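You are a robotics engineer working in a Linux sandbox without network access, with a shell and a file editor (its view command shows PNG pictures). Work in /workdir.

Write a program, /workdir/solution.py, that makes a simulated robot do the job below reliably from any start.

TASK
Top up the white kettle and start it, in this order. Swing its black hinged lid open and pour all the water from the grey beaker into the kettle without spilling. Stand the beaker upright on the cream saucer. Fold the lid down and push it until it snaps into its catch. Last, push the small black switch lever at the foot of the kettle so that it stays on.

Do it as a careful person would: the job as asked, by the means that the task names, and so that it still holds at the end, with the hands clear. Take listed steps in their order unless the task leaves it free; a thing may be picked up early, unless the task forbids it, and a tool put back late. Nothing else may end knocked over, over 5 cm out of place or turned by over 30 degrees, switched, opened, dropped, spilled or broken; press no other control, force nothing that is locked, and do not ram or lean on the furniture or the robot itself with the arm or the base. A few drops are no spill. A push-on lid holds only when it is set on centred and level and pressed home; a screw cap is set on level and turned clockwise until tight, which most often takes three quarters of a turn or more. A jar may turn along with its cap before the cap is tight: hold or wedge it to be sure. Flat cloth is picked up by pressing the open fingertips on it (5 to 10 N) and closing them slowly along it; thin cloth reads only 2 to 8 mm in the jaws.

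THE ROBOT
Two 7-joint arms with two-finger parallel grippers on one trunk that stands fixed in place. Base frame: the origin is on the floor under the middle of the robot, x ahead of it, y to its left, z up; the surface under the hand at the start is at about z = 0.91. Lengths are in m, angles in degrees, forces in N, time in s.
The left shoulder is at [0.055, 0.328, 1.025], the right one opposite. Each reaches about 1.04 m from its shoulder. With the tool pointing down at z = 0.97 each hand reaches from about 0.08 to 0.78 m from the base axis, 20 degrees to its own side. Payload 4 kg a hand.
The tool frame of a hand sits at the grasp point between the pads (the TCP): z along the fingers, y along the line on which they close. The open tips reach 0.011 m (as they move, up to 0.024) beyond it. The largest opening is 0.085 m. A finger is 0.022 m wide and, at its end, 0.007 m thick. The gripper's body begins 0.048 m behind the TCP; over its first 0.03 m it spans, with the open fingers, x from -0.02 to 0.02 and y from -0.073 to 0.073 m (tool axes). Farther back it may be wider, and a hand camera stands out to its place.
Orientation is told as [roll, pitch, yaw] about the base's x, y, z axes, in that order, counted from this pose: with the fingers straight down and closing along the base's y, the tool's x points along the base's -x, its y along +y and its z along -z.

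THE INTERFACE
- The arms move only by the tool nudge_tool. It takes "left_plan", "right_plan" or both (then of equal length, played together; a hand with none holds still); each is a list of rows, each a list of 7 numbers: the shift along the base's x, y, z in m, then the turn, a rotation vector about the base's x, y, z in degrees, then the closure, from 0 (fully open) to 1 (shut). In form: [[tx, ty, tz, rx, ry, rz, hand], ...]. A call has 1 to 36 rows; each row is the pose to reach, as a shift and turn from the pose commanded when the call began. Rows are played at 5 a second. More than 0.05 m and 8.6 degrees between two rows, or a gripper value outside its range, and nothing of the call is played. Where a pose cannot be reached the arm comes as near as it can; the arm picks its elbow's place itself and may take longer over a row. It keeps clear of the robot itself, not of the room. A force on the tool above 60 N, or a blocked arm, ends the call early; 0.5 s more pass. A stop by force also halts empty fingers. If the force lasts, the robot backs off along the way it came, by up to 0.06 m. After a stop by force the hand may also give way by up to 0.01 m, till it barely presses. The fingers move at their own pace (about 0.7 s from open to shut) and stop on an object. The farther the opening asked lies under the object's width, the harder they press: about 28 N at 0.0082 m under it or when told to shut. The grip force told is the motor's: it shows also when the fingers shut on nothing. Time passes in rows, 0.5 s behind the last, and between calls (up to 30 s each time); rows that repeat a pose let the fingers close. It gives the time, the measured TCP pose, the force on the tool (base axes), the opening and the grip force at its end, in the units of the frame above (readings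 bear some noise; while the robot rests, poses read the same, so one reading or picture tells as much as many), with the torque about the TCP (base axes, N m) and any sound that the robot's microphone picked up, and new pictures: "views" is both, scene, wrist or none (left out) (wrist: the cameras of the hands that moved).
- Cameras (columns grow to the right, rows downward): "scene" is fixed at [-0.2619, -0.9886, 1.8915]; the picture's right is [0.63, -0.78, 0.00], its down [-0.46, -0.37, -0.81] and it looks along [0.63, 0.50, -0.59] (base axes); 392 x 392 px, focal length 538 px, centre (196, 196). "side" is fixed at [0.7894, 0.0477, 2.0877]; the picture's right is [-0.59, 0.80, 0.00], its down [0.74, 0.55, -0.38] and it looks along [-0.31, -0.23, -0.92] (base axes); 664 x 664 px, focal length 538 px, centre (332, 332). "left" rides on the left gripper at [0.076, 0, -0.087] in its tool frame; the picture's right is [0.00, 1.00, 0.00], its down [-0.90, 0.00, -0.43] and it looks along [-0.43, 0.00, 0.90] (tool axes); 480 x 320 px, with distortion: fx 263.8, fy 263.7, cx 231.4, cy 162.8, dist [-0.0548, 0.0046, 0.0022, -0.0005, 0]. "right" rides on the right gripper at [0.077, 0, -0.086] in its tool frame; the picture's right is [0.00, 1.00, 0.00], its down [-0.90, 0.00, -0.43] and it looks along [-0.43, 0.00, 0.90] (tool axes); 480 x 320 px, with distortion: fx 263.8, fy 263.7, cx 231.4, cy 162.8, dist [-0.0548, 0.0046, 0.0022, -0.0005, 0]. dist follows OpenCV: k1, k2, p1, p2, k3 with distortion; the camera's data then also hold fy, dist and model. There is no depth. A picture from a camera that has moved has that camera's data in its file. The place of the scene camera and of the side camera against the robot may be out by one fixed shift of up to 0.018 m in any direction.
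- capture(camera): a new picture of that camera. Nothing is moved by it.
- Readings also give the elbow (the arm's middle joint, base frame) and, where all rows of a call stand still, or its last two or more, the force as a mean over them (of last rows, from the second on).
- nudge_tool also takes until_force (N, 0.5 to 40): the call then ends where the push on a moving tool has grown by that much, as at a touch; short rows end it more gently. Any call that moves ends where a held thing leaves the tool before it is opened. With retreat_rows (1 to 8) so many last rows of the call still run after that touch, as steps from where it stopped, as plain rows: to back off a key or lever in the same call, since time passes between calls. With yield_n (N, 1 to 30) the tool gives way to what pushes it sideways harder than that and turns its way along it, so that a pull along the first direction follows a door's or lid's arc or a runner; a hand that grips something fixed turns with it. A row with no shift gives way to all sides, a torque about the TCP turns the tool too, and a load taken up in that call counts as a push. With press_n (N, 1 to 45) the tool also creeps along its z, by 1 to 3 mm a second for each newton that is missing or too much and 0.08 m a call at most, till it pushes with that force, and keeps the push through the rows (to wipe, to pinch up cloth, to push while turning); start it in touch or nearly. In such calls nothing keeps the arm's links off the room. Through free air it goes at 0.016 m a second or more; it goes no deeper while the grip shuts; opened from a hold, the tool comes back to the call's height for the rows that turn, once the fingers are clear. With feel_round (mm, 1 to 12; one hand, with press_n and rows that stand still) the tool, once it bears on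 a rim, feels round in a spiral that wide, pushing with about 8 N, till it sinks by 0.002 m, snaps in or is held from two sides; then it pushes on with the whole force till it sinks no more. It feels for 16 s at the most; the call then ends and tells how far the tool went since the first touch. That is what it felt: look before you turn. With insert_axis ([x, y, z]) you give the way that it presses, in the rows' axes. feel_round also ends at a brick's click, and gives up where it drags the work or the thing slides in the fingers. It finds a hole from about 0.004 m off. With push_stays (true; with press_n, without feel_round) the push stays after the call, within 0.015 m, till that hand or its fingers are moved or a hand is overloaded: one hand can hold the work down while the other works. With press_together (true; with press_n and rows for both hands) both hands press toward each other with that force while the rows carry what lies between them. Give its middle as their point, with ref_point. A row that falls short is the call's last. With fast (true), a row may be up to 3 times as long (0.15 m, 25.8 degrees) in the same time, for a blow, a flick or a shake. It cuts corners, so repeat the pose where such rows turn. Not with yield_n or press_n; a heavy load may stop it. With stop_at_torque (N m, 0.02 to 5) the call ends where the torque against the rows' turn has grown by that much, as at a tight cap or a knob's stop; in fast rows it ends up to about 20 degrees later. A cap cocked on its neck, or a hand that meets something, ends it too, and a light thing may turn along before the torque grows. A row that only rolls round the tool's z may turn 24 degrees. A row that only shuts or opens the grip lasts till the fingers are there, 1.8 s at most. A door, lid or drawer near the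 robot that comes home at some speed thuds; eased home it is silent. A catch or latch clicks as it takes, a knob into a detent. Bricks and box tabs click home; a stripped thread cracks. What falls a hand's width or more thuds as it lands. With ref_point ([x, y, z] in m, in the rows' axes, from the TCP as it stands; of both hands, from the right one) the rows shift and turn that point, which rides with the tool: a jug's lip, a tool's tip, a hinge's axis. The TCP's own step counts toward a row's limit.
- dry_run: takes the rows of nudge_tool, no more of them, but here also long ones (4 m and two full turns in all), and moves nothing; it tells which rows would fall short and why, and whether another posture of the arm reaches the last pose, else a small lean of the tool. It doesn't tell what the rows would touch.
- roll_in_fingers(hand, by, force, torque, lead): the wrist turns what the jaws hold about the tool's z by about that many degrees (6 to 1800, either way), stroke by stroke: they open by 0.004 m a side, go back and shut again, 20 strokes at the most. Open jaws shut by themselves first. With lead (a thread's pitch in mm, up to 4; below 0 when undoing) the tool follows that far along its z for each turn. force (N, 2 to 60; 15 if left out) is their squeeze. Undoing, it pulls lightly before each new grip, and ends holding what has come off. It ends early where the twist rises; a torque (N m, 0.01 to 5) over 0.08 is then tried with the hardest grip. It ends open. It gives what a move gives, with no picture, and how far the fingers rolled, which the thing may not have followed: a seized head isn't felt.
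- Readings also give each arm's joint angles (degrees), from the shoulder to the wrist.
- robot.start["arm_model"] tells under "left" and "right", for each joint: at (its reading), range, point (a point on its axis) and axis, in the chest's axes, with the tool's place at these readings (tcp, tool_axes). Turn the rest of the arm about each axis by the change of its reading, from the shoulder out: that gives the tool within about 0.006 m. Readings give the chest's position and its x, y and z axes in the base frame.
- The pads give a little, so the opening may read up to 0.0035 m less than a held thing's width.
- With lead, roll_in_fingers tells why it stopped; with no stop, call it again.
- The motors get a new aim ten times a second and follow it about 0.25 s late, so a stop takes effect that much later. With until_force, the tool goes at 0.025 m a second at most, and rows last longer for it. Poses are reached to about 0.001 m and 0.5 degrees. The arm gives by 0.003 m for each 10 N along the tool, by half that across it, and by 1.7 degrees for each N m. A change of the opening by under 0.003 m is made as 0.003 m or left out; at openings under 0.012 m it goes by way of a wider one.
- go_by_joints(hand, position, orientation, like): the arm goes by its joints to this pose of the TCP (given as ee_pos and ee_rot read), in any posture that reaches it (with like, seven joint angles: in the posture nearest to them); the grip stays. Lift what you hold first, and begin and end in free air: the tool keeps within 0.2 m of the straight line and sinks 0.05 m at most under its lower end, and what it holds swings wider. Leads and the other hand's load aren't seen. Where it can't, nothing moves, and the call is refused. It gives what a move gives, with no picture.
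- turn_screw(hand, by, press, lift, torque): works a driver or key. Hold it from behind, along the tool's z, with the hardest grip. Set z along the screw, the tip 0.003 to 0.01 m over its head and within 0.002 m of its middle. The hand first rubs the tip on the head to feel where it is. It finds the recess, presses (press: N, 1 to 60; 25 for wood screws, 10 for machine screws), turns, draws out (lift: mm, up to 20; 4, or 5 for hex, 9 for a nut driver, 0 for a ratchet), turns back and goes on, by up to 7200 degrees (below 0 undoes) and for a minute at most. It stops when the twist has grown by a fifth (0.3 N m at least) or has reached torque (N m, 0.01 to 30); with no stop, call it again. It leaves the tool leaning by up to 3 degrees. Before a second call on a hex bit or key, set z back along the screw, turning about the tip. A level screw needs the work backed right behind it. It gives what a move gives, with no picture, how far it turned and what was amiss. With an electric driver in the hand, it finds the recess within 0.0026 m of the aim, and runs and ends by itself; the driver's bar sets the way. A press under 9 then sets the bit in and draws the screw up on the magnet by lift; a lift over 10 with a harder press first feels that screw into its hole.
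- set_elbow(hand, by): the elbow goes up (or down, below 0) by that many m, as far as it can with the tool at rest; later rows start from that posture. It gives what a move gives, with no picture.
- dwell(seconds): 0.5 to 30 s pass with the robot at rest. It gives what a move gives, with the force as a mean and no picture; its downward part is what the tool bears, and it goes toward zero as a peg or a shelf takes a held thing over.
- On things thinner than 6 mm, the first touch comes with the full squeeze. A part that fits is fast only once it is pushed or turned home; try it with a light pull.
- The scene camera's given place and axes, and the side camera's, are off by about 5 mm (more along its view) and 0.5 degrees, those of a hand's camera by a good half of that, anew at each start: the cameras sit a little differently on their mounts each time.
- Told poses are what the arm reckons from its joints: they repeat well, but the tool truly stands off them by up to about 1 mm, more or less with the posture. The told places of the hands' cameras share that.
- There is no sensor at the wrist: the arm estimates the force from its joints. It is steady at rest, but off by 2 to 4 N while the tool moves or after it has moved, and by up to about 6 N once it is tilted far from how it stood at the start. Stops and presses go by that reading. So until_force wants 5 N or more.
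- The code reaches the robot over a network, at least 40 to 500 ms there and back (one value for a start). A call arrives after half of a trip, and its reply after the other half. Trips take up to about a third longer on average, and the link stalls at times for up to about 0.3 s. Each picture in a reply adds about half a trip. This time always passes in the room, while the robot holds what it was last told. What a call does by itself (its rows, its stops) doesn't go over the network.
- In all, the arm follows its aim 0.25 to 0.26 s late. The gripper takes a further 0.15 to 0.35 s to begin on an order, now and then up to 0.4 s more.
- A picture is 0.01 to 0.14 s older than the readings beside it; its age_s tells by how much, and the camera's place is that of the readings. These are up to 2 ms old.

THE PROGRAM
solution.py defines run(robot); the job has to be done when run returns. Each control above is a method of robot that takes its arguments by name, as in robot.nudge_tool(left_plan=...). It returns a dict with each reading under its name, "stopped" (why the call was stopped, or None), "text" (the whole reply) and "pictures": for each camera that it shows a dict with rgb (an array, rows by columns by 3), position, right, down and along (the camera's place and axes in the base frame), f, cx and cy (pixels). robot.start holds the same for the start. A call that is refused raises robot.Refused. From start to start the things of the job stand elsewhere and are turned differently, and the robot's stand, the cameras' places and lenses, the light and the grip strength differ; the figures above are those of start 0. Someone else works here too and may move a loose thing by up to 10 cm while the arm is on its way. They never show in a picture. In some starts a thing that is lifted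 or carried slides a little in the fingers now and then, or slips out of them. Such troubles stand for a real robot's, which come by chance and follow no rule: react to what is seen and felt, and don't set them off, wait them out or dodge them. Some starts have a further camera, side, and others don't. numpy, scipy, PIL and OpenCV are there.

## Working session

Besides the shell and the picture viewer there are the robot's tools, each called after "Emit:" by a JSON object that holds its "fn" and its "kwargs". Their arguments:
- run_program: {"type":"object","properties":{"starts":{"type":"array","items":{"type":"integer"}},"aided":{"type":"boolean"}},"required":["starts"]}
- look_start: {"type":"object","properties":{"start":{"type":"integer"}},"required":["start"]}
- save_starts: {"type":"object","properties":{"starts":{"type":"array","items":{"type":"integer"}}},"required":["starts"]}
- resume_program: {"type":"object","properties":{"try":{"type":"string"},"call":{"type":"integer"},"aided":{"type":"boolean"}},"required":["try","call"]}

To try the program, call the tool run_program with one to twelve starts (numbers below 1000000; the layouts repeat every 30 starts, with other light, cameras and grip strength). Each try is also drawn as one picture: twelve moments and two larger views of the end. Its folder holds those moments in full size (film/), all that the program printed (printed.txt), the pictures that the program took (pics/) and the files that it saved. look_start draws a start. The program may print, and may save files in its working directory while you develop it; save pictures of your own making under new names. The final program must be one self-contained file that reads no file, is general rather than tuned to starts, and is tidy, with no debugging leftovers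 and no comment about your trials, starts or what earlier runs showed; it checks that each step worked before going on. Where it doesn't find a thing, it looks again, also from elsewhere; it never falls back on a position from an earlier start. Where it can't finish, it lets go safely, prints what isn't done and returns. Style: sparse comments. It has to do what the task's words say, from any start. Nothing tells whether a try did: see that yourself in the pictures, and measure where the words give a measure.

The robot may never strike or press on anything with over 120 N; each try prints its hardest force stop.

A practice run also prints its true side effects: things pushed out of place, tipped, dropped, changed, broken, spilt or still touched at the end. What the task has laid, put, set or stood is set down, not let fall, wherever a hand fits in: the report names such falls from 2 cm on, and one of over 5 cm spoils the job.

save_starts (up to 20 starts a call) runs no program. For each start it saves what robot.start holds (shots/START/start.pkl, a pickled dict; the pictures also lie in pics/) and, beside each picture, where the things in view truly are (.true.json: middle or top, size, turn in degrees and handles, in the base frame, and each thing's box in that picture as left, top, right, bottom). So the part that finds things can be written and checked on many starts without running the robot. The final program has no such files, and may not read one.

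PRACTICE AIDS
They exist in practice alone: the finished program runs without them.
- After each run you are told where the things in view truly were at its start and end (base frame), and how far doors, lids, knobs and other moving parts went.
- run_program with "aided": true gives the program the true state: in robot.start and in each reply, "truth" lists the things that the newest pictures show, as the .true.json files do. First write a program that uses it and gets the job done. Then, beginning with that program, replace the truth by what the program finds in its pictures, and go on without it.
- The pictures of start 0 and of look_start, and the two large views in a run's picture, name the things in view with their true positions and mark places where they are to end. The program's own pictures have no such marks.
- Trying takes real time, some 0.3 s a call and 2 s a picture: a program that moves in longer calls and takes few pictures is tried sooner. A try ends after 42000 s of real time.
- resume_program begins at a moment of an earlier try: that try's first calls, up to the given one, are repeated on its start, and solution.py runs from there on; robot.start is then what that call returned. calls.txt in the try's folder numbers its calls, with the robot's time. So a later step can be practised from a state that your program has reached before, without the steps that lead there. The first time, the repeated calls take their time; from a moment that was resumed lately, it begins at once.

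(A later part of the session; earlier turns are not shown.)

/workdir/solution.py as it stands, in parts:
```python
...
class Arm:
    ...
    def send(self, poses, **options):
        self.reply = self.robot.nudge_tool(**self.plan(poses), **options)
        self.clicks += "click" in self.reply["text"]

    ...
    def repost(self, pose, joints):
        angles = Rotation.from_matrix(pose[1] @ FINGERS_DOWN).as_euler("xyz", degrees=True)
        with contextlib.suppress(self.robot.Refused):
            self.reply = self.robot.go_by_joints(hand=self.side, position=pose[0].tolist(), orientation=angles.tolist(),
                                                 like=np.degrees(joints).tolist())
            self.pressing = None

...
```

Emit:
{"fn": "run_program", "kwargs": {"starts": [63,64,65,66,67,68,69,70,71,72,73,77]}}

```text
start 63: the program ran to its end; ended at 273 s after 112 calls; force stops 0; side effects: none; picture: runs/029_start63/film.png
truly, at the start (base frame, m): kettle lid middle [0.76, -0.527, 1.125], turned to -0.0 degrees (shut 0.0, open 82.0); ceramic beaker middle [0.4, -0.373, 0.958], turned 15.0 degrees; kettle middle [0.74, -0.547, 1.024], turned -135.0 degrees; saucer middle [0.554, -0.238, 0.92], turned 40.0 degrees; kettle switch middle [0.655, -0.496, 0.948], turned to 0.0 degrees (shut 0.0, open 14.0); handkerchief middle [0.314, 0.431, 0.88], its own corners [[0.32, 0.295, 0.88], [0.447, 0.433, 0.88], [0.31, 0.561, 0.881], [0.183, 0.424, 0.881]], 100% lying open; linen napkin middle [0.513, 0.23, 0.88], its own corners [[0.513, 0.032, 0.88], [0.711, 0.23, 0.88], [0.513, 0.428, 0.88], [0.315, 0.23, 0.88]], 100% lying open; ironing board middle [0.527, 0.216, 0.439], turned 135.0 degrees; top drawer middle [0.554, -0.459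, 0.78], slid to 0.0 (shut 0.0, open 0.475); iron plug middle [0.805, 0.239, 1.08], turned -45.0 degrees
truly, at the end (base frame, m): kettle lid middle [0.76, -0.527, 1.125], turned to -0.0 degrees (shut 0.0, open 82.0); ceramic beaker middle [0.554, -0.239, 0.964], turned 55.0 degrees; kettle middle [0.74, -0.547, 1.024], turned -134.0 degrees; saucer middle [0.554, -0.238, 0.92], turned 40.0 degrees; kettle switch middle [0.655, -0.497, 0.939], turned to 14.0 degrees (shut 0.0, open 14.0); handkerchief middle [0.314, 0.431, 0.88], its own corners [[0.32, 0.295, 0.88], [0.447, 0.433, 0.88], [0.31, 0.561, 0.881], [0.183, 0.424, 0.881]], 100% lying open; linen napkin middle [0.513, 0.23, 0.88], its own corners [[0.513, 0.032, 0.88], [0.711, 0.23, 0.88], [0.513, 0.428, 0.88], [0.315, 0.23, 0.88]], 100% lying open; lid middle [0.651, -0.721, 1.12], turned -135.0 degrees; tea box middle [0.756, -0.552, 1.473], turned -135.0 degrees; water bottle middle [0.651, -0.721, 1.016], turned -135.0 degrees; kettle base middle [0.762, -0.525, 0.921], turned -135.0 degrees; tea box middle [0.655, -0.652, 1.473], turned -138.0 degrees; ironing board middle [0.527, 0.216, 0.439], turned 135.0 degrees; tea box middle [0.855, -0.452, 1.473], turned -134.0 degrees; top drawer middle [0.554, -0.459, 0.78], slid to 0.0 (shut 0.0, open 0.475); kettle plug middle [0.932, -0.607, 1.1], turned -135.0 degrees
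truly, parts that move: kettle lid turns from 0 (shut) to 82 (open) degrees: -0 at the start, -0 to 82 on the way, -0 at the end; kettle switch turns from 0 (shut) to 14 (open) degrees: 0 at the start, 0 to 14 on the way, 14 at the end; top drawer slides from 0 (shut) to 475 (open) mm: 0 at the start, 0 to 0 on the way, 0 at the end; second drawer slides from 0 (shut) to 475 (open) mm: 0 at the start, 0 to 0 on the way, 0 at the end; iron heat dial turns from 0 (shut) to 270 (open) degrees: 0 at the start, 0 to 0 on the way, 0 at the end
Done: the kettle is topped up, shut and on, and the beaker stands on the saucer.

start 64: the program ran to its end; ended at 252 s after 102 calls; force stops 0; side effects: none; picture: runs/029_start64/film.png
truly, at the start (base frame, m): kettle lid middle [0.796, -0.492, 1.125], turned to -0.0 degrees (shut 0.0, open 82.0); ceramic beaker middle [0.412, -0.439, 0.958], turned -115.0 degrees; kettle middle [0.775, -0.512, 1.024], turned -135.0 degrees; saucer middle [0.561, -0.228, 0.92], turned -15.0 degrees; kettle switch middle [0.69, -0.46, 0.948], turned to 0.0 degrees (shut 0.0, open 14.0); handkerchief middle [0.349, 0.467, 0.88], its own corners [[0.355, 0.331, 0.88], [0.483, 0.468, 0.88], [0.345, 0.596, 0.881], [0.218, 0.459, 0.881]], 100% lying open; linen napkin middle [0.548, 0.265, 0.88], its own corners [[0.548, 0.067, 0.88], [0.746, 0.265, 0.88], [0.548, 0.463, 0.88], [0.35, 0.265, 0.88]], 100% lying open; ironing board middle [0.562, 0.251, 0.439], turned 135.0 degrees; top drawer middle [0.589, -0.423, 0.78], slid to 0.0 (shut 0.0, open 0.475)
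truly, at the end (base frame, m): kettle lid middle [0.797, -0.491, 1.125], turned to -0.0 degrees (shut 0.0, open 82.0); ceramic beaker middle [0.562, -0.227, 0.964], turned -77.0 degrees; kettle middle [0.777, -0.512, 1.024], turned -133.0 degrees; saucer middle [0.561, -0.228, 0.92], turned -15.0 degrees; kettle switch middle [0.691, -0.464, 0.939], turned to 14.0 degrees (shut 0.0, open 14.0); handkerchief middle [0.349, 0.467, 0.88], its own corners [[0.355, 0.331, 0.88], [0.483, 0.468, 0.88], [0.345, 0.596, 0.881], [0.218, 0.459, 0.881]], 100% lying open; lid middle [0.686, -0.686, 1.12], turned -135.0 degrees; linen napkin middle [0.548, 0.265, 0.88], its own corners [[0.548, 0.067, 0.88], [0.746, 0.265, 0.88], [0.548, 0.463, 0.88], [0.35, 0.265, 0.88]], 100% lying open; water bottle middle [0.686, -0.686, 1.016], turned -135.0 degrees; tea box middle [0.691, -0.617, 1.473], turned -138.0 degrees; tea box middle [0.791, -0.516, 1.473], turned -135.0 degrees; kettle base middle [0.798, -0.489, 0.921], turned -135.0 degrees; ironing board middle [0.562, 0.251, 0.439], turned 135.0 degrees; tea box middle [0.59, -0.717, 1.473], turned -136.0 degrees; tea box middle [0.89, -0.417, 1.473], turned -134.0 degrees; top drawer middle [0.589, -0.423, 0.78], slid to 0.0 (shut 0.0, open 0.475)
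truly, parts that move: kettle lid turns from 0 (shut) to 82 (open) degrees: -0 at the start, -0 to 81.9 on the way, -0 at the end; kettle switch turns from 0 (shut) to 14 (open) degrees: 0 at the start, 0 to 14 on the way, 14 at the end; top drawer slides from 0 (shut) to 475 (open) mm: 0 at the start, 0 to 0 on the way, 0 at the end; second drawer slides from 0 (shut) to 475 (open) mm: 0 at the start, 0 to 0 on the way, 0 at the end; iron heat dial turns from 0 (shut) to 270 (open) degrees: 0 at the start, 0 to 0 on the way, 0 at the end
Done: the kettle is topped up, shut and on, and the beaker stands on the saucer.

start 65: the program ran to its end; ended at 245 s after 99 calls; force stops 0; side effects: none; picture: runs/029_start65/film.png
truly, at the start (base frame, m): kettle lid middle [0.796, -0.492, 1.125], turned to -0.0 degrees (shut 0.0, open 82.0); ceramic beaker middle [0.528, -0.507, 0.958], turned 10.0 degrees; kettle middle [0.775, -0.512, 1.024], turned -135.0 degrees; saucer middle [0.489, -0.278, 0.92], turned -98.0 degrees; kettle switch middle [0.69, -0.46, 0.948], turned to 0.0 degrees (shut 0.0, open 14.0); handkerchief middle [0.349, 0.467, 0.88], its own corners [[0.355, 0.331, 0.88], [0.483, 0.468, 0.88], [0.345, 0.596, 0.881], [0.218, 0.459, 0.881]], 100% lying open; linen napkin middle [0.548, 0.265, 0.88], its own corners [[0.548, 0.067, 0.88], [0.746, 0.265, 0.88], [0.548, 0.463, 0.88], [0.35, 0.265, 0.88]], 100% lying open; ironing board middle [0.562, 0.251, 0.439], turned 135.0 degrees; top drawer middle [0.589, -0.423, 0.78], slid to 0.0 (shut 0.0, open 0.475)
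truly, at the end (base frame, m): kettle lid middle [0.794, -0.49, 1.125], turned to -0.0 degrees (shut 0.0, open 82.0); ceramic beaker middle [0.489, -0.279, 0.964], turned 46.0 degrees; kettle middle [0.774, -0.51, 1.024], turned -134.0 degrees; saucer middle [0.489, -0.278, 0.92], turned -98.0 degrees; kettle switch middle [0.69, -0.46, 0.939], turned to 14.0 degrees (shut 0.0, open 14.0); handkerchief middle [0.349, 0.467, 0.88], its own corners [[0.355, 0.331, 0.88], [0.483, 0.468, 0.88], [0.345, 0.596, 0.881], [0.218, 0.459, 0.881]], 100% lying open; lid middle [0.686, -0.686, 1.12], turned -135.0 degrees; linen napkin middle [0.548, 0.265, 0.88], its own corners [[0.548, 0.067, 0.88], [0.746, 0.265, 0.88], [0.548, 0.463, 0.88], [0.35, 0.265, 0.88]], 100% lying open; water bottle middle [0.686, -0.686, 1.016], turned -135.0 degrees; tea box middle [0.691, -0.617, 1.473], turned -138.0 degrees; tea box middle [0.791, -0.516, 1.473], turned -135.0 degrees; kettle base middle [0.798, -0.489, 0.921], turned -135.0 degrees; ironing board middle [0.562, 0.251, 0.439], turned 135.0 degrees; tea box middle [0.59, -0.717, 1.473], turned -136.0 degrees; top drawer middle [0.589, -0.423, 0.78], slid to 0.0 (shut 0.0, open 0.475); tea box middle [0.89, -0.417, 1.473], turned -134.0 degrees
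truly, parts that move: kettle lid turns from 0 (shut) to 82 (open) degrees: -0 at the start, -0 to 82 on the way, -0 at the end; kettle switch turns from 0 (shut) to 14 (open) degrees: 0 at the start, 0 to 14 on the way, 14 at the end; top drawer slides from 0 (shut) to 475 (open) mm: 0 at the start, 0 to 0 on the way, 0 at the end; second drawer slides from 0 (shut) to 475 (open) mm: 0 at the start, 0 to 0 on the way, 0 at the end; tap spout turns from 0 (shut) to 60 (open) degrees: 0 at the start, 0 to 0 on the way, 0 at the end; iron heat dial turns from 0 (shut) to 270 (open) degrees: 0 at the start, 0 to 0 on the way, 0 at the end
Done: the kettle is topped up, shut and on, and the beaker stands on the saucer.

start 66: the program ran to its end; ended at 256 s after 100 calls; force stops 0; side effects: none; picture: runs/029_start66/film.png
truly, at the start (base frame, m): kettle lid middle [0.796, -0.492, 1.125], turned to -0.0 degrees (shut 0.0, open 82.0); ceramic beaker middle [0.423, -0.339, 0.958], turned 179.0 degrees; kettle middle [0.775, -0.512, 1.024], turned -135.0 degrees; saucer middle [0.61, -0.275, 0.92], turned 98.0 degrees; kettle switch middle [0.69, -0.46, 0.948], turned to 0.0 degrees (shut 0.0, open 14.0); handkerchief middle [0.349, 0.467, 0.88], its own corners [[0.355, 0.331, 0.88], [0.483, 0.468, 0.88], [0.345, 0.596, 0.881], [0.218, 0.459, 0.881]], 100% lying open; linen napkin middle [0.548, 0.265, 0.88], its own corners [[0.548, 0.067, 0.88], [0.746, 0.265, 0.88], [0.548, 0.463, 0.88], [0.35, 0.265, 0.88]], 100% lying open; ironing board middle [0.562, 0.251, 0.439], turned 135.0 degrees; top drawer middle [0.589, -0.423, 0.78], slid to 0.0 (shut 0.0, open 0.475)
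truly, at the end (base frame, m): kettle lid middle [0.796, -0.491, 1.125], turned to -0.0 degrees (shut 0.0, open 82.0); ceramic beaker middle [0.61, -0.275, 0.964], turned -156.0 degrees; kettle middle [0.777, -0.511, 1.024], turned -134.0 degrees; saucer middle [0.61, -0.275, 0.92], turned 98.0 degrees; kettle switch middle [0.691, -0.462, 0.939], turned to 14.0 degrees (shut 0.0, open 14.0); handkerchief middle [0.349, 0.467, 0.88], its own corners [[0.355, 0.331, 0.88], [0.483, 0.468, 0.88], [0.345, 0.596, 0.881], [0.218, 0.459, 0.881]], 100% lying open; lid middle [0.686, -0.686, 1.12], turned -135.0 degrees; linen napkin middle [0.548, 0.265, 0.88], its own corners [[0.548, 0.067, 0.88], [0.746, 0.265, 0.88], [0.548, 0.463, 0.88], [0.35, 0.265, 0.88]], 100% lying open; tea box middle [0.791, -0.516, 1.473], turned -135.0 degrees; tea box middle [0.691, -0.617, 1.473], turned -138.0 degrees; kettle base middle [0.798, -0.489, 0.921], turned -135.0 degrees; water bottle middle [0.686, -0.686, 1.016], turned -135.0 degrees; ironing board middle [0.562, 0.251, 0.439], turned 135.0 degrees; tea box middle [0.89, -0.417, 1.473], turned -134.0 degrees; kettle plug middle [0.967, -0.571, 1.1], turned -135.0 degrees; tea box middle [0.59, -0.717, 1.473], turned -136.0 degrees
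truly, parts that move: kettle lid turns from 0 (shut) to 82 (open) degrees: -0 at the start, -0 to 82 on the way, -0 at the end; kettle switch turns from 0 (shut) to 14 (open) degrees: 0 at the start, 0 to 14 on the way, 14 at the end; top drawer slides from 0 (shut) to 475 (open) mm: 0 at the start, 0 to 0 on the way, 0 at the end; second drawer slides from 0 (shut) to 475 (open) mm: 0 at the start, 0 to 0 on the way, 0 at the end; iron heat dial turns from 0 (shut) to 270 (open) degrees: 0 at the start, 0 to 0 on the way, 0 at the end
Done: the kettle is topped up, shut and on, and the beaker stands on the saucer.

start 67: the program ran to its end; ended at 253 s after 99 calls; force stops 0; side effects: none; picture: runs/029_start67/film.png
truly, at the start (base frame, m): kettle lid middle [0.76, -0.527, 1.125], turned to -0.0 degrees (shut 0.0, open 82.0); ceramic beaker middle [0.447, -0.536, 0.958], turned -142.0 degrees; kettle middle [0.74, -0.547, 1.024], turned -135.0 degrees; saucer middle [0.576, -0.336, 0.92], turned 147.0 degrees; kettle switch middle [0.655, -0.496, 0.948], turned to 0.0 degrees (shut 0.0, open 14.0); handkerchief middle [0.314, 0.431, 0.88], its own corners [[0.32, 0.295, 0.88], [0.447, 0.433, 0.88], [0.31, 0.561, 0.881], [0.183, 0.424, 0.881]], 100% lying open; linen napkin middle [0.513, 0.23, 0.88], its own corners [[0.513, 0.032, 0.88], [0.711, 0.23, 0.88], [0.513, 0.428, 0.88], [0.315, 0.23, 0.88]], 100% lying open; ironing board middle [0.527, 0.216, 0.439], turned 135.0 degrees; top drawer middle [0.554, -0.459, 0.78], slid to 0.0 (shut 0.0, open 0.475); iron plug middle [0.805, 0.239, 1.08], turned -45.0 degrees
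truly, at the end (base frame, m): kettle lid middle [0.76, -0.526, 1.125], turned to -0.0 degrees (shut 0.0, open 82.0); ceramic beaker middle [0.576, -0.336, 0.964], turned -125.0 degrees; kettle middle [0.74, -0.546, 1.024], turned -134.0 degrees; saucer middle [0.576, -0.336, 0.92], turned 147.0 degrees; kettle switch middle [0.655, -0.497, 0.939], turned to 14.0 degrees (shut 0.0, open 14.0); handkerchief middle [0.314, 0.431, 0.88], its own corners [[0.32, 0.295, 0.88], [0.447, 0.433, 0.88], [0.31, 0.561, 0.881], [0.183, 0.424, 0.881]], 100% lying open; lid middle [0.651, -0.721, 1.12], turned -135.0 degrees; linen napkin middle [0.513, 0.23, 0.88], its own corners [[0.513, 0.032, 0.88], [0.711, 0.23, 0.88], [0.513, 0.428, 0.88], [0.315, 0.23, 0.88]], 100% lying open; tea box middle [0.655, -0.652, 1.473], turned -138.0 degrees; water bottle middle [0.651, -0.721, 1.016], turned -135.0 degrees; tea box middle [0.756, -0.552, 1.473], turned -135.0 degrees; kettle base middle [0.762, -0.525, 0.921], turned -135.0 degrees; ironing board middle [0.527, 0.216, 0.439], turned 135.0 degrees; tea box middle [0.555, -0.752, 1.473], turned -136.0 degrees; tea box middle [0.855, -0.452, 1.473], turned -134.0 degrees; top drawer middle [0.554, -0.459, 0.78], slid to 0.0 (shut 0.0, open 0.475)
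truly, parts that move: kettle lid turns from 0 (shut) to 82 (open) degrees: -0 at the start, -0 to 82 on the way, -0 at the end; kettle switch turns from 0 (shut) to 14 (open) degrees: 0 at the start, 0 to 14 on the way, 14 at the end; top drawer slides from 0 (shut) to 475 (open) mm: 0 at the start, 0 to 0 on the way, 0 at the end; second drawer slides from 0 (shut) to 475 (open) mm: 0 at the start, 0 to 0 on the way, 0 at the end; tap spout turns from 0 (shut) to 60 (open) degrees: 0 at the start, 0 to 0 on the way, 0 at the end; iron heat dial turns from 0 (shut) to 270 (open) degrees: 0 at the start, 0 to 0 on the way, 0 at the end
Done: the kettle is topped up, shut and on, and the beaker stands on the saucer.

start 68: the program ran to its end; ended at 261 s after 103 calls; force stops 0; side effects: none; picture: runs/029_start68/film.png
truly, at the start (base frame, m): kettle lid middle [0.866, -0.492, 1.125], turned to -0.0 degrees (shut 0.0, open 82.0); ceramic beaker middle [0.63, -0.477, 0.958], turned 144.0 degrees; kettle middle [0.846, -0.512, 1.024], turned -135.0 degrees; saucer middle [0.644, -0.199, 0.92], turned -59.0 degrees; kettle switch middle [0.761, -0.46, 0.948], turned to 0.0 degrees (shut 0.0, open 14.0); handkerchief middle [0.42, 0.467, 0.88], its own corners [[0.426, 0.331, 0.88], [0.553, 0.468, 0.88], [0.416, 0.596, 0.881], [0.289, 0.459, 0.881]], 100% lying open; linen napkin middle [0.619, 0.265, 0.88], its own corners [[0.619, 0.067, 0.88], [0.817, 0.265, 0.88], [0.619, 0.463, 0.88], [0.421, 0.265, 0.88]], 100% lying open; ironing board middle [0.633, 0.251, 0.439], turned 135.0 degrees
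truly, at the end (base frame, m): kettle lid middle [0.865, -0.491, 1.125], turned to -0.0 degrees (shut 0.0, open 82.0); ceramic beaker middle [0.645, -0.198, 0.964], turned -73.0 degrees; kettle middle [0.846, -0.511, 1.024], turned -134.0 degrees; saucer middle [0.644, -0.199, 0.92], turned -59.0 degrees; kettle switch middle [0.761, -0.461, 0.939], turned to 14.0 degrees (shut 0.0, open 14.0); handkerchief middle [0.42, 0.467, 0.88], its own corners [[0.426, 0.331, 0.88], [0.553, 0.468, 0.88], [0.416, 0.596, 0.881], [0.289, 0.459, 0.881]], 100% lying open; lid middle [0.757, -0.686, 1.12], turned -135.0 degrees; water bottle middle [0.757, -0.686, 1.016], turned -135.0 degrees; tea box middle [0.761, -0.617, 1.473], turned -138.0 degrees; linen napkin middle [0.619, 0.265, 0.88], its own corners [[0.619, 0.067, 0.88], [0.817, 0.265, 0.88], [0.619, 0.463, 0.88], [0.421, 0.265, 0.88]], 100% lying open; tea box middle [0.862, -0.516, 1.473], turned -135.0 degrees; kettle base middle [0.868, -0.489, 0.921], turned -135.0 degrees; tea box middle [0.661, -0.717, 1.473], turned -136.0 degrees; tea box middle [0.961, -0.417, 1.473], turned -134.0 degrees; top drawer middle [0.66, -0.423, 0.78], slid to 0.0 (shut 0.0, open 0.475); ironing board middle [0.633, 0.251, 0.439], turned 135.0 degrees
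truly, parts that move: kettle lid turns from 0 (shut) to 82 (open) degrees: -0 at the start, -0 to 81.8 on the way, -0 at the end; kettle switch turns from 0 (shut) to 14 (open) degrees: 0 at the start, 0 to 14 on the way, 14 at the end; iron heat dial turns from 0 (shut) to 270 (open) degrees: 0 at the start, 0 to 0 on the way, 0 at the end; top drawer slides from 0 (shut) to 475 (open) mm: 0 at the start, 0 to 0 on the way, 0 at the end; second drawer slides from 0 (shut) to 475 (open) mm: 0 at the start, 0 to 0 on the way, 0 at the end; tap spout turns from 0 (shut) to 60 (open) degrees: 0 at the start, 0 to 0 on the way, 0 at the end
Done: the kettle is topped up, shut and on, and the beaker stands on the saucer.

start 69: the program ran to its end; ended at 265 s after 101 calls; force stops 0; side effects: none; picture: runs/029_start69/film.png
truly, at the start (base frame, m): kettle lid middle [0.796, -0.492, 1.125], turned to -0.0 degrees (shut 0.0, open 82.0); ceramic beaker middle [0.608, -0.611, 0.958], turned 152.0 degrees; kettle middle [0.775, -0.512, 1.024], turned -135.0 degrees; saucer middle [0.544, -0.389, 0.92], turned -54.0 degrees; kettle switch middle [0.69, -0.46, 0.948], turned to 0.0 degrees (shut 0.0, open 14.0); handkerchief middle [0.349, 0.467, 0.88], its own corners [[0.355, 0.331, 0.88], [0.483, 0.468, 0.88], [0.345, 0.596, 0.881], [0.218, 0.459, 0.881]], 100% lying open; linen napkin middle [0.548, 0.265, 0.88], its own corners [[0.548, 0.067, 0.88], [0.746, 0.265, 0.88], [0.548, 0.463, 0.88], [0.35, 0.265, 0.88]], 100% lying open; ironing board middle [0.562, 0.251, 0.439], turned 135.0 degrees; top drawer middle [0.589, -0.423, 0.78], slid to 0.0 (shut 0.0, open 0.475)
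truly, at the end (base frame, m): kettle lid middle [0.794, -0.493, 1.125], turned to -0.0 degrees (shut 0.0, open 82.0); ceramic beaker middle [0.543, -0.39, 0.964], turned -99.0 degrees; kettle middle [0.774, -0.513, 1.024], turned -134.0 degrees; saucer middle [0.544, -0.389, 0.92], turned -54.0 degrees; kettle switch middle [0.69, -0.464, 0.939], turned to 14.0 degrees (shut 0.0, open 14.0); lid middle [0.686, -0.686, 1.12], turned -135.0 degrees; handkerchief middle [0.349, 0.467, 0.88], its own corners [[0.355, 0.331, 0.88], [0.483, 0.468, 0.88], [0.345, 0.596, 0.881], [0.218, 0.459, 0.881]], 100% lying open; linen napkin middle [0.548, 0.265, 0.88], its own corners [[0.548, 0.067, 0.88], [0.746, 0.265, 0.88], [0.548, 0.463, 0.88], [0.35, 0.265, 0.88]], 100% lying open; tea box middle [0.691, -0.617, 1.473], turned -138.0 degrees; tea box middle [0.791, -0.516, 1.473], turned -135.0 degrees; water bottle middle [0.686, -0.686, 1.016], turned -135.0 degrees; kettle base middle [0.798, -0.489, 0.921], turned -135.0 degrees; ironing board middle [0.562, 0.251, 0.439], turned 135.0 degrees; tea box middle [0.89, -0.417, 1.473], turned -134.0 degrees; kettle plug middle [0.967, -0.571, 1.1], turned -135.0 degrees; top drawer middle [0.589, -0.423, 0.78], slid to 0.0 (shut 0.0, open 0.475)
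truly, parts that move: kettle lid turns from 0 (shut) to 82 (open) degrees: -0 at the start, -0 to 82 on the way, -0 at the end; kettle switch turns from 0 (shut) to 14 (open) degrees: 0 at the start, 0 to 14 on the way, 14 at the end; top drawer slides from 0 (shut) to 475 (open) mm: 0 at the start, 0 to 0 on the way, 0 at the end; second drawer slides from 0 (shut) to 475 (open) mm: 0 at the start, 0 to 0 on the way, 0 at the end; tap spout turns from 0 (shut) to 60 (open) degrees: 0 at the start, 0 to 0 on the way, 0 at the end; tap lever turns from 0 (shut) to 40 (open) degrees: 0 at the start, 0 to 0 on the way, 0 at the end
Done: the kettle is topped up, shut and on, and the beaker stands on the saucer.

start 70: the program ran to its end; ended at 273 s after 99 calls; force stops 0; side effects: none; picture: runs/029_start70/film.png
truly, at the start (base frame, m): kettle lid middle [0.76, -0.527, 1.125], turned to -0.0 degrees (shut 0.0, open 82.0); ceramic beaker middle [0.566, -0.629, 0.958], turned 146.0 degrees; kettle middle [0.74, -0.547, 1.024], turned -135.0 degrees; saucer middle [0.595, -0.306, 0.92], turned 131.0 degrees; kettle switch middle [0.655, -0.496, 0.948], turned to 0.0 degrees (shut 0.0, open 14.0); handkerchief middle [0.314, 0.431, 0.88], its own corners [[0.32, 0.295, 0.88], [0.447, 0.433, 0.88], [0.31, 0.561, 0.881], [0.183, 0.424, 0.881]], 100% lying open; linen napkin middle [0.513, 0.23, 0.88], its own corners [[0.513, 0.032, 0.88], [0.711, 0.23, 0.88], [0.513, 0.428, 0.88], [0.315, 0.23, 0.88]], 100% lying open; ironing board middle [0.527, 0.216, 0.439], turned 135.0 degrees; top drawer middle [0.554, -0.459, 0.78], slid to 0.0 (shut 0.0, open 0.475); iron plug middle [0.805, 0.239, 1.08], turned -45.0 degrees
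truly, at the end (base frame, m): kettle lid middle [0.762, -0.524, 1.125], turned to -0.0 degrees (shut 0.0, open 82.0); ceramic beaker middle [0.596, -0.307, 0.964], turned 172.0 degrees; kettle middle [0.743, -0.544, 1.024], turned -133.0 degrees; saucer middle [0.595, -0.306, 0.92], turned 130.0 degrees; kettle switch middle [0.657, -0.496, 0.939], turned to 14.0 degrees (shut 0.0, open 14.0); handkerchief middle [0.314, 0.431, 0.88], its own corners [[0.32, 0.295, 0.88], [0.447, 0.433, 0.88], [0.31, 0.561, 0.881], [0.183, 0.424, 0.881]], 100% lying open; lid middle [0.651, -0.721, 1.12], turned -135.0 degrees; linen napkin middle [0.513, 0.23, 0.88], its own corners [[0.513, 0.032, 0.88], [0.711, 0.23, 0.88], [0.513, 0.428, 0.88], [0.315, 0.23, 0.88]], 100% lying open; tea box middle [0.756, -0.552, 1.473], turned -135.0 degrees; tea box middle [0.655, -0.652, 1.473], turned -138.0 degrees; water bottle middle [0.651, -0.721, 1.016], turned -135.0 degrees; kettle base middle [0.762, -0.525, 0.921], turned -135.0 degrees; ironing board middle [0.527, 0.216, 0.439], turned 135.0 degrees; tea box middle [0.855, -0.452, 1.473], turned -134.0 degrees; tea box middle [0.555, -0.752, 1.473], turned -136.0 degrees; kettle plug middle [0.932, -0.607, 1.1], turned -135.0 degrees
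truly, parts that move: kettle lid turns from 0 (shut) to 82 (open) degrees: -0 at the start, -0 to 81.8 on the way, -0 at the end; kettle switch turns from 0 (shut) to 14 (open) degrees: 0 at the start, 0 to 14 on the way, 14 at the end; top drawer slides from 0 (shut) to 475 (open) mm: 0 at the start, 0 to 0 on the way, 0 at the end; second drawer slides from 0 (shut) to 475 (open) mm: 0 at the start, 0 to 0 on the way, 0 at the end; tap spout turns from 0 (shut) to 60 (open) degrees: 0 at the start, 0 to 0 on the way, 0 at the end; iron heat dial turns from 0 (shut) to 270 (open) degrees: 0 at the start, 0 to 0 on the way, 0 at the end
Done: the kettle is topped up, shut and on, and the beaker stands on the saucer.

start 71: the program ran to its end; ended at 253 s after 99 calls; force stops 0; side effects: none; picture: runs/029_start71/film.png
truly, at the start (base frame, m): kettle lid middle [0.831, -0.527, 1.125], turned to -0.0 degrees (shut 0.0, open 82.0); ceramic beaker middle [0.419, -0.455, 0.958], turned -137.0 degrees; kettle middle [0.811, -0.547, 1.024], turned -135.0 degrees; saucer middle [0.655, -0.32, 0.92], turned 92.0 degrees; kettle switch middle [0.725, -0.496, 0.948], turned to 0.0 degrees (shut 0.0, open 14.0); handkerchief middle [0.385, 0.431, 0.88], its own corners [[0.391, 0.295, 0.88], [0.518, 0.433, 0.88], [0.38, 0.561, 0.881], [0.254, 0.424, 0.881]], 100% lying open; linen napkin middle [0.583, 0.23, 0.88], its own corners [[0.583, 0.032, 0.88], [0.781, 0.23, 0.88], [0.583, 0.428, 0.88], [0.385, 0.23, 0.88]], 100% lying open; ironing board middle [0.598, 0.216, 0.439], turned 135.0 degrees; top drawer middle [0.624, -0.459, 0.78], slid to 0.0 (shut 0.0, open 0.475)
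truly, at the end (base frame, m): kettle lid middle [0.831, -0.526, 1.125], turned to -0.0 degrees (shut 0.0, open 82.0); ceramic beaker middle [0.656, -0.32, 0.964], turned -91.0 degrees; kettle middle [0.812, -0.546, 1.024], turned -133.0 degrees; saucer middle [0.655, -0.32, 0.92], turned 91.0 degrees; kettle switch middle [0.726, -0.498, 0.939], turned to 14.0 degrees (shut 0.0, open 14.0); handkerchief middle [0.385, 0.431, 0.88], its own corners [[0.391, 0.295, 0.88], [0.518, 0.433, 0.88], [0.38, 0.561, 0.881], [0.254, 0.424, 0.881]], 100% lying open; lid middle [0.721, -0.721, 1.12], turned -135.0 degrees; linen napkin middle [0.583, 0.23, 0.88], its own corners [[0.583, 0.032, 0.88], [0.781, 0.23, 0.88], [0.583, 0.428, 0.88], [0.385, 0.23, 0.88]], 100% lying open; tea box middle [0.827, -0.552, 1.473], turned -135.0 degrees; tea box middle [0.726, -0.652, 1.473], turned -138.0 degrees; water bottle middle [0.721, -0.721, 1.016], turned -135.0 degrees; kettle base middle [0.833, -0.525, 0.921], turned -135.0 degrees; tea box middle [0.926, -0.452, 1.473], turned -134.0 degrees; tea box middle [0.626, -0.752, 1.473], turned -136.0 degrees; ironing board middle [0.598, 0.216, 0.439], turned 135.0 degrees; kettle plug middle [1.003, -0.607, 1.1], turned -135.0 degrees
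truly, parts that move: kettle lid turns from 0 (shut) to 82 (open) degrees: -0 at the start, -0 to 82 on the way, -0 at the end; kettle switch turns from 0 (shut) to 14 (open) degrees: 0 at the start, 0 to 14 on the way, 14 at the end; top drawer slides from 0 (shut) to 475 (open) mm: 0 at the start, 0 to 0 on the way, 0 at the end; iron heat dial turns from 0 (shut) to 270 (open) degrees: 0 at the start, 0 to 0 on the way, 0 at the end; second drawer slides from 0 (shut) to 475 (open) mm: 0 at the start, 0 to 0 on the way, 0 at the end
Done: the kettle is topped up, shut and on, and the beaker stands on the saucer.

start 72: the program ran to its end; ended at 280 s after 101 calls; force stops 0; side effects: none; picture: runs/029_start72/film.png
truly, at the start (base frame, m): kettle lid middle [0.76, -0.527, 1.125], turned to -0.0 degrees (shut 0.0, open 82.0); ceramic beaker middle [0.322, -0.474, 0.958], turned -96.0 degrees; kettle middle [0.74, -0.547, 1.024], turned -135.0 degrees; saucer middle [0.577, -0.395, 0.92], turned 130.0 degrees; kettle switch middle [0.655, -0.496, 0.948], turned to 0.0 degrees (shut 0.0, open 14.0); handkerchief middle [0.314, 0.431, 0.88], its own corners [[0.32, 0.295, 0.88], [0.447, 0.433, 0.88], [0.31, 0.561, 0.881], [0.183, 0.424, 0.881]], 100% lying open; linen napkin middle [0.513, 0.23, 0.88], its own corners [[0.513, 0.032, 0.88], [0.711, 0.23, 0.88], [0.513, 0.428, 0.88], [0.315, 0.23, 0.88]], 100% lying open; ironing board middle [0.527, 0.216, 0.439], turned 135.0 degrees; top drawer middle [0.554, -0.459, 0.78], slid to 0.0 (shut 0.0, open 0.475); iron plug middle [0.805, 0.239, 1.08], turned -45.0 degrees
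truly, at the end (base frame, m): kettle lid middle [0.76, -0.526, 1.125], turned to -0.0 degrees (shut 0.0, open 82.0); ceramic beaker middle [0.578, -0.396, 0.964], turned -50.0 degrees; kettle middle [0.741, -0.546, 1.024], turned -133.0 degrees; saucer middle [0.577, -0.395, 0.92], turned 130.0 degrees; kettle switch middle [0.655, -0.499, 0.939], turned to 14.0 degrees (shut 0.0, open 14.0); lid middle [0.651, -0.721, 1.12], turned -135.0 degrees; handkerchief middle [0.314, 0.431, 0.88], its own corners [[0.32, 0.295, 0.88], [0.447, 0.433, 0.88], [0.31, 0.561, 0.881], [0.183, 0.424, 0.881]], 100% lying open; water bottle middle [0.651, -0.721, 1.016], turned -135.0 degrees; linen napkin middle [0.513, 0.23, 0.88], its own corners [[0.513, 0.032, 0.88], [0.711, 0.23, 0.88], [0.513, 0.428, 0.88], [0.315, 0.23, 0.88]], 100% lying open; tea box middle [0.655, -0.652, 1.473], turned -138.0 degrees; tea box middle [0.555, -0.752, 1.473], turned -136.0 degrees; kettle base middle [0.762, -0.525, 0.921], turned -135.0 degrees; tea box middle [0.756, -0.552, 1.473], turned -135.0 degrees; ironing board middle [0.527, 0.216, 0.439], turned 135.0 degrees; kettle plug middle [0.932, -0.607, 1.1], turned -135.0 degrees; top drawer middle [0.554, -0.459, 0.78], slid to 0.0 (shut 0.0, open 0.475)
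truly, parts that move: kettle lid turns from 0 (shut) to 82 (open) degrees: -0 at the start, -0 to 82 on the way, -0 at the end; kettle switch turns from 0 (shut) to 14 (open) degrees: 0 at the start, 0 to 14 on the way, 14 at the end; top drawer slides from 0 (shut) to 475 (open) mm: 0 at the start, 0 to 0 on the way, 0 at the end; second drawer slides from 0 (shut) to 475 (open) mm: 0 at the start, 0 to 0 on the way, 0 at the end; iron heat dial turns from 0 (shut) to 270 (open) degrees: 0 at the start, 0 to 0 on the way, 0 at the end; tap spout turns from 0 (shut) to 60 (open) degrees: 0 at the start, 0 to 0 on the way, 0 at the end
Done: the kettle is topped up, shut and on, and the beaker stands on the saucer.

start 73: the program ran to its end; ended at 232 s after 98 calls; force stops 0; side effects: none; picture: runs/029_start73/film.png
truly, at the start (base frame, m): kettle lid middle [0.796, -0.563, 1.125], turned to -0.0 degrees (shut 0.0, open 82.0); ceramic beaker middle [0.429, -0.366, 0.958], turned 106.0 degrees; kettle middle [0.775, -0.582, 1.024], turned -135.0 degrees; saucer middle [0.659, -0.42, 0.92], turned 149.0 degrees; kettle switch middle [0.69, -0.531, 0.948], turned to 0.0 degrees (shut 0.0, open 14.0); handkerchief middle [0.349, 0.396, 0.88], its own corners [[0.355, 0.26, 0.88], [0.483, 0.398, 0.88], [0.345, 0.526, 0.881], [0.218, 0.389, 0.881]], 100% lying open; linen napkin middle [0.548, 0.194, 0.88], its own corners [[0.548, -0.004, 0.88], [0.746, 0.194, 0.88], [0.548, 0.392, 0.88], [0.35, 0.194, 0.88]], 100% lying open; ironing board middle [0.562, 0.18, 0.439], turned 135.0 degrees; top drawer middle [0.589, -0.494, 0.78], slid to 0.0 (shut 0.0, open 0.475)
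truly, at the end (base frame, m): kettle lid middle [0.796, -0.562, 1.125], turned to -0.0 degrees (shut 0.0, open 82.0); ceramic beaker middle [0.66, -0.421, 0.964], turned 135.0 degrees; kettle middle [0.776, -0.581, 1.024], turned -135.0 degrees; saucer middle [0.659, -0.42, 0.92], turned 149.0 degrees; kettle switch middle [0.692, -0.531, 0.939], turned to 14.0 degrees (shut 0.0, open 14.0); lid middle [0.686, -0.757, 1.12], turned -135.0 degrees; handkerchief middle [0.349, 0.396, 0.88], its own corners [[0.355, 0.26, 0.88], [0.483, 0.398, 0.88], [0.345, 0.526, 0.881], [0.218, 0.389, 0.881]], 100% lying open; water bottle middle [0.686, -0.757, 1.016], turned -135.0 degrees; tea box middle [0.691, -0.687, 1.473], turned -138.0 degrees; linen napkin middle [0.548, 0.194, 0.88], its own corners [[0.548, -0.004, 0.88], [0.746, 0.194, 0.88], [0.548, 0.392, 0.88], [0.35, 0.194, 0.88]], 100% lying open; tea box middle [0.791, -0.587, 1.473], turned -135.0 degrees; kettle base middle [0.798, -0.56, 0.921], turned -135.0 degrees; tea box middle [0.59, -0.788, 1.473], turned -136.0 degrees; ironing board middle [0.562, 0.18, 0.439], turned 135.0 degrees; kettle plug middle [0.967, -0.642, 1.1], turned -135.0 degrees; top drawer middle [0.589, -0.494, 0.78], slid to 0.0 (shut 0.0, open 0.475)
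truly, parts that move: kettle lid turns from 0 (shut) to 82 (open) degrees: -0 at the start, -0 to 81.9 on the way, -0 at the end; kettle switch turns from 0 (shut) to 14 (open) degrees: 0 at the start, 0 to 14 on the way, 14 at the end; top drawer slides from 0 (shut) to 475 (open) mm: 0 at the start, 0 to 0 on the way, 0 at the end; iron heat dial turns from 0 (shut) to 270 (open) degrees: 0 at the start, 0 to 0 on the way, 0 at the end; second drawer slides from 0 (shut) to 475 (open) mm: 0 at the start, 0 to 0 on the way, 0 at the end
Done: the kettle is topped up, shut and on, and the beaker stands on the saucer.

start 77: the program ran to its end; ended at 403 s after 155 calls; force stops 0; side effects: none; picture: runs/029_start77/film.png
truly, at the start (base frame, m): kettle lid middle [0.96, 0.265, 1.125], turned to -0.0 degrees (shut 0.0, open 82.0); ceramic beaker middle [0.776, 0.032, 0.958], turned -161.0 degrees; kettle middle [0.96, 0.237, 1.024], turned -90.0 degrees; saucer middle [0.635, 0.232, 0.92], turned -110.0 degrees; kettle switch middle [0.863, 0.213, 0.948], turned to 0.0 degrees (shut 0.0, open 14.0); linen napkin middle [0.25, 0.625, 0.88], its own corners [[0.39, 0.485, 0.88], [0.39, 0.765, 0.88], [0.11, 0.765, 0.88], [0.11, 0.485, 0.88]], 100% lying open; iron heat dial middle [0.635, 0.625, 0.958], turned to 0.0 degrees (shut 0.0, open 270.0); ironing board middle [0.27, 0.625, 0.439], turned 180.0 degrees
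truly, at the end (base frame, m): kettle lid middle [0.962, 0.27, 1.125], turned to -0.0 degrees (shut 0.0, open 82.0); ceramic beaker middle [0.635, 0.231, 0.964], turned -179.0 degrees; kettle middle [0.96, 0.242, 1.024], turned -92.0 degrees; saucer middle [0.635, 0.232, 0.92], turned -110.0 degrees; kettle switch middle [0.864, 0.222, 0.939], turned to 14.0 degrees (shut 0.0, open 14.0); lid middle [1.02, 0.05, 1.12], turned -90.0 degrees; water bottle middle [1.02, 0.05, 1.016], turned -90.0 degrees; tea box middle [0.974, 0.102, 1.473], turned -93.0 degrees; tea box middle [0.974, 0.244, 1.473], turned -90.0 degrees; kettle base middle [0.96, 0.268, 0.921], turned -90.0 degrees; tea box middle [0.974, -0.04, 1.473], turned -91.0 degrees; top drawer middle [0.766, 0.167, 0.78], slid to 0.0 (shut 0.0, open 0.475); kettle plug middle [1.138, 0.33, 1.1], turned -90.0 degrees; kettle cord middle [1.101, 0.313, 0.961]
truly, parts that move: kettle lid turns from 0 (shut) to 82 (open) degrees: -0 at the start, -0 to 81.9 on the way, -0 at the end; kettle switch turns from 0 (shut) to 14 (open) degrees: 0 at the start, 0 to 14 on the way, 14 at the end; iron heat dial turns from 0 (shut) to 270 (open) degrees: 0 at the start, 0 to 0 on the way, 0 at the end; top drawer slides from 0 (shut) to 475 (open) mm: 0 at the start, 0 to 0 on the way, 0 at the end; second drawer slides from 0 (shut) to 475 (open) mm: 0 at the start, 0 to 0 on the way, 0 at the end; tap spout turns from 0 (shut) to 60 (open) degrees: 0 at the start, 0 to 0 on the way, 0 at the end
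Done: the kettle is topped up, shut and on, and the beaker stands on the saucer.
```

```bash
cd /workdir; mkdir -p snap/final1; cp solution.py p_*.py snap/final1/; cut -d' ' -f2,4 runs/029_start77/calls.txt | sed 's/nudge_tool/n/;s/capture/C/;s/go_by_joints/JOINTS/' | tr '\n' ',' ; echo; ls runs/029_start77/pics | grep png | tr '\n' ' '
```

```text
0.1 C,0.3 C,11.3 JOINTS,13.1 n,13.2 C,26.5 n,29.3 n,31.5 n,31.6 C,44.7 n,47.6 n,49.8 n,49.9 C,65.0 JOINTS,67.9 n,68.0 C,70.5 n,70.7 C,72.7 n,74.3 n,77.4 n,79.4 n,82.2 n,84.0 n,86.7 n,89.5 n,92.6 n,92.7 C,95.0 n,95.1 C,97.9 n,99.7 n,101.7 n,104.6 n,107.6 n,110.0 n,110.1 C,119.7 n,119.9 C,123.5 n,123.7 C,126.5 n,128.1 n,130.9 n,133.0 n,135.8 n,137.4 n,139.7 n,142.7 n,146.4 n,146.6 C,148.8 n,149.0 C,152.6 n,154.6 n,157.0 n,159.5 n,162.5 n,164.9 n,165.0 C,173.6 n,173.7 C,176.4 n,176.6 C,178.6 n,180.2 n,183.5 n,185.7 n,188.5 n,190.1 n,192.6 n,195.7 n,199.4 n,199.6 C,202.1 n,202.2 C,205.8 n,208.0 n,209.8 n,214.3 n,217.2 n,221.0 n,225.0 n,225.2 C,229.1 C,232.7 n,232.8 C,235.2 n,235.3 C,251.5 JOINTS,257.8 n,257.9 C,260.4 n,260.5 C,263.8 n,265.8 n,268.5 n,268.6 C,276.1 n,276.2 C,280.1 n,280.2 C,282.5 n,282.7 dry_run,287.7 n,290.5 dwell,295.6 n,295.7 C,299.5 n,305.7 n,305.8 C,311.2 n,311.3 C,314.0 n,314.2 C,318.4 n,320.3 n,324.5 n,324.7 C,325.0 C,325.3 C,335.8 JOINTS,338.4 n,338.5 C,340.8 n,340.9 C,343.5 n,346.3 n,350.7 n,354.1 n,357.0 n,358.6 n,358.8 C,364.0 n,364.1 C,366.6 n,366.7 C,368.7 n,370.2 n,374.0 n,376.1 n,378.1 n,378.2 C,385.1 n,385.3 C,388.3 n,388.4 C,391.1 n,392.9 n,396.4 n,398.4 n,400.1 n,400.2 C,402.7 n,402.9 C,
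000_left.png 000_right.png 000_scene.png 000_side.png 001_scene.png 002_side.png 006_left.png 012_left.png 018_left.png 022_left.png 025_left.png 038_left.png 041_left.png 050_left.png 053_left.png 055_left.png 068_left.png 070_left.png 079_left.png 082_left.png 084_left.png 096_left.png 098_left.png 108_left.png 109_left.png 112_left.png 114_left.png 118_left.png 120_left.png 125_left.png 127_left.png 130_left.png 137_left.png 140_left.png 143_left.png 145_left.png 149_left.png 150_left.png 151_left.png 155_left.png 157_left.png 165_left.png 167_left.png 169_left.png 176_left.png 178_left.png 180_left.png 187_left.png 189_left.png 
```

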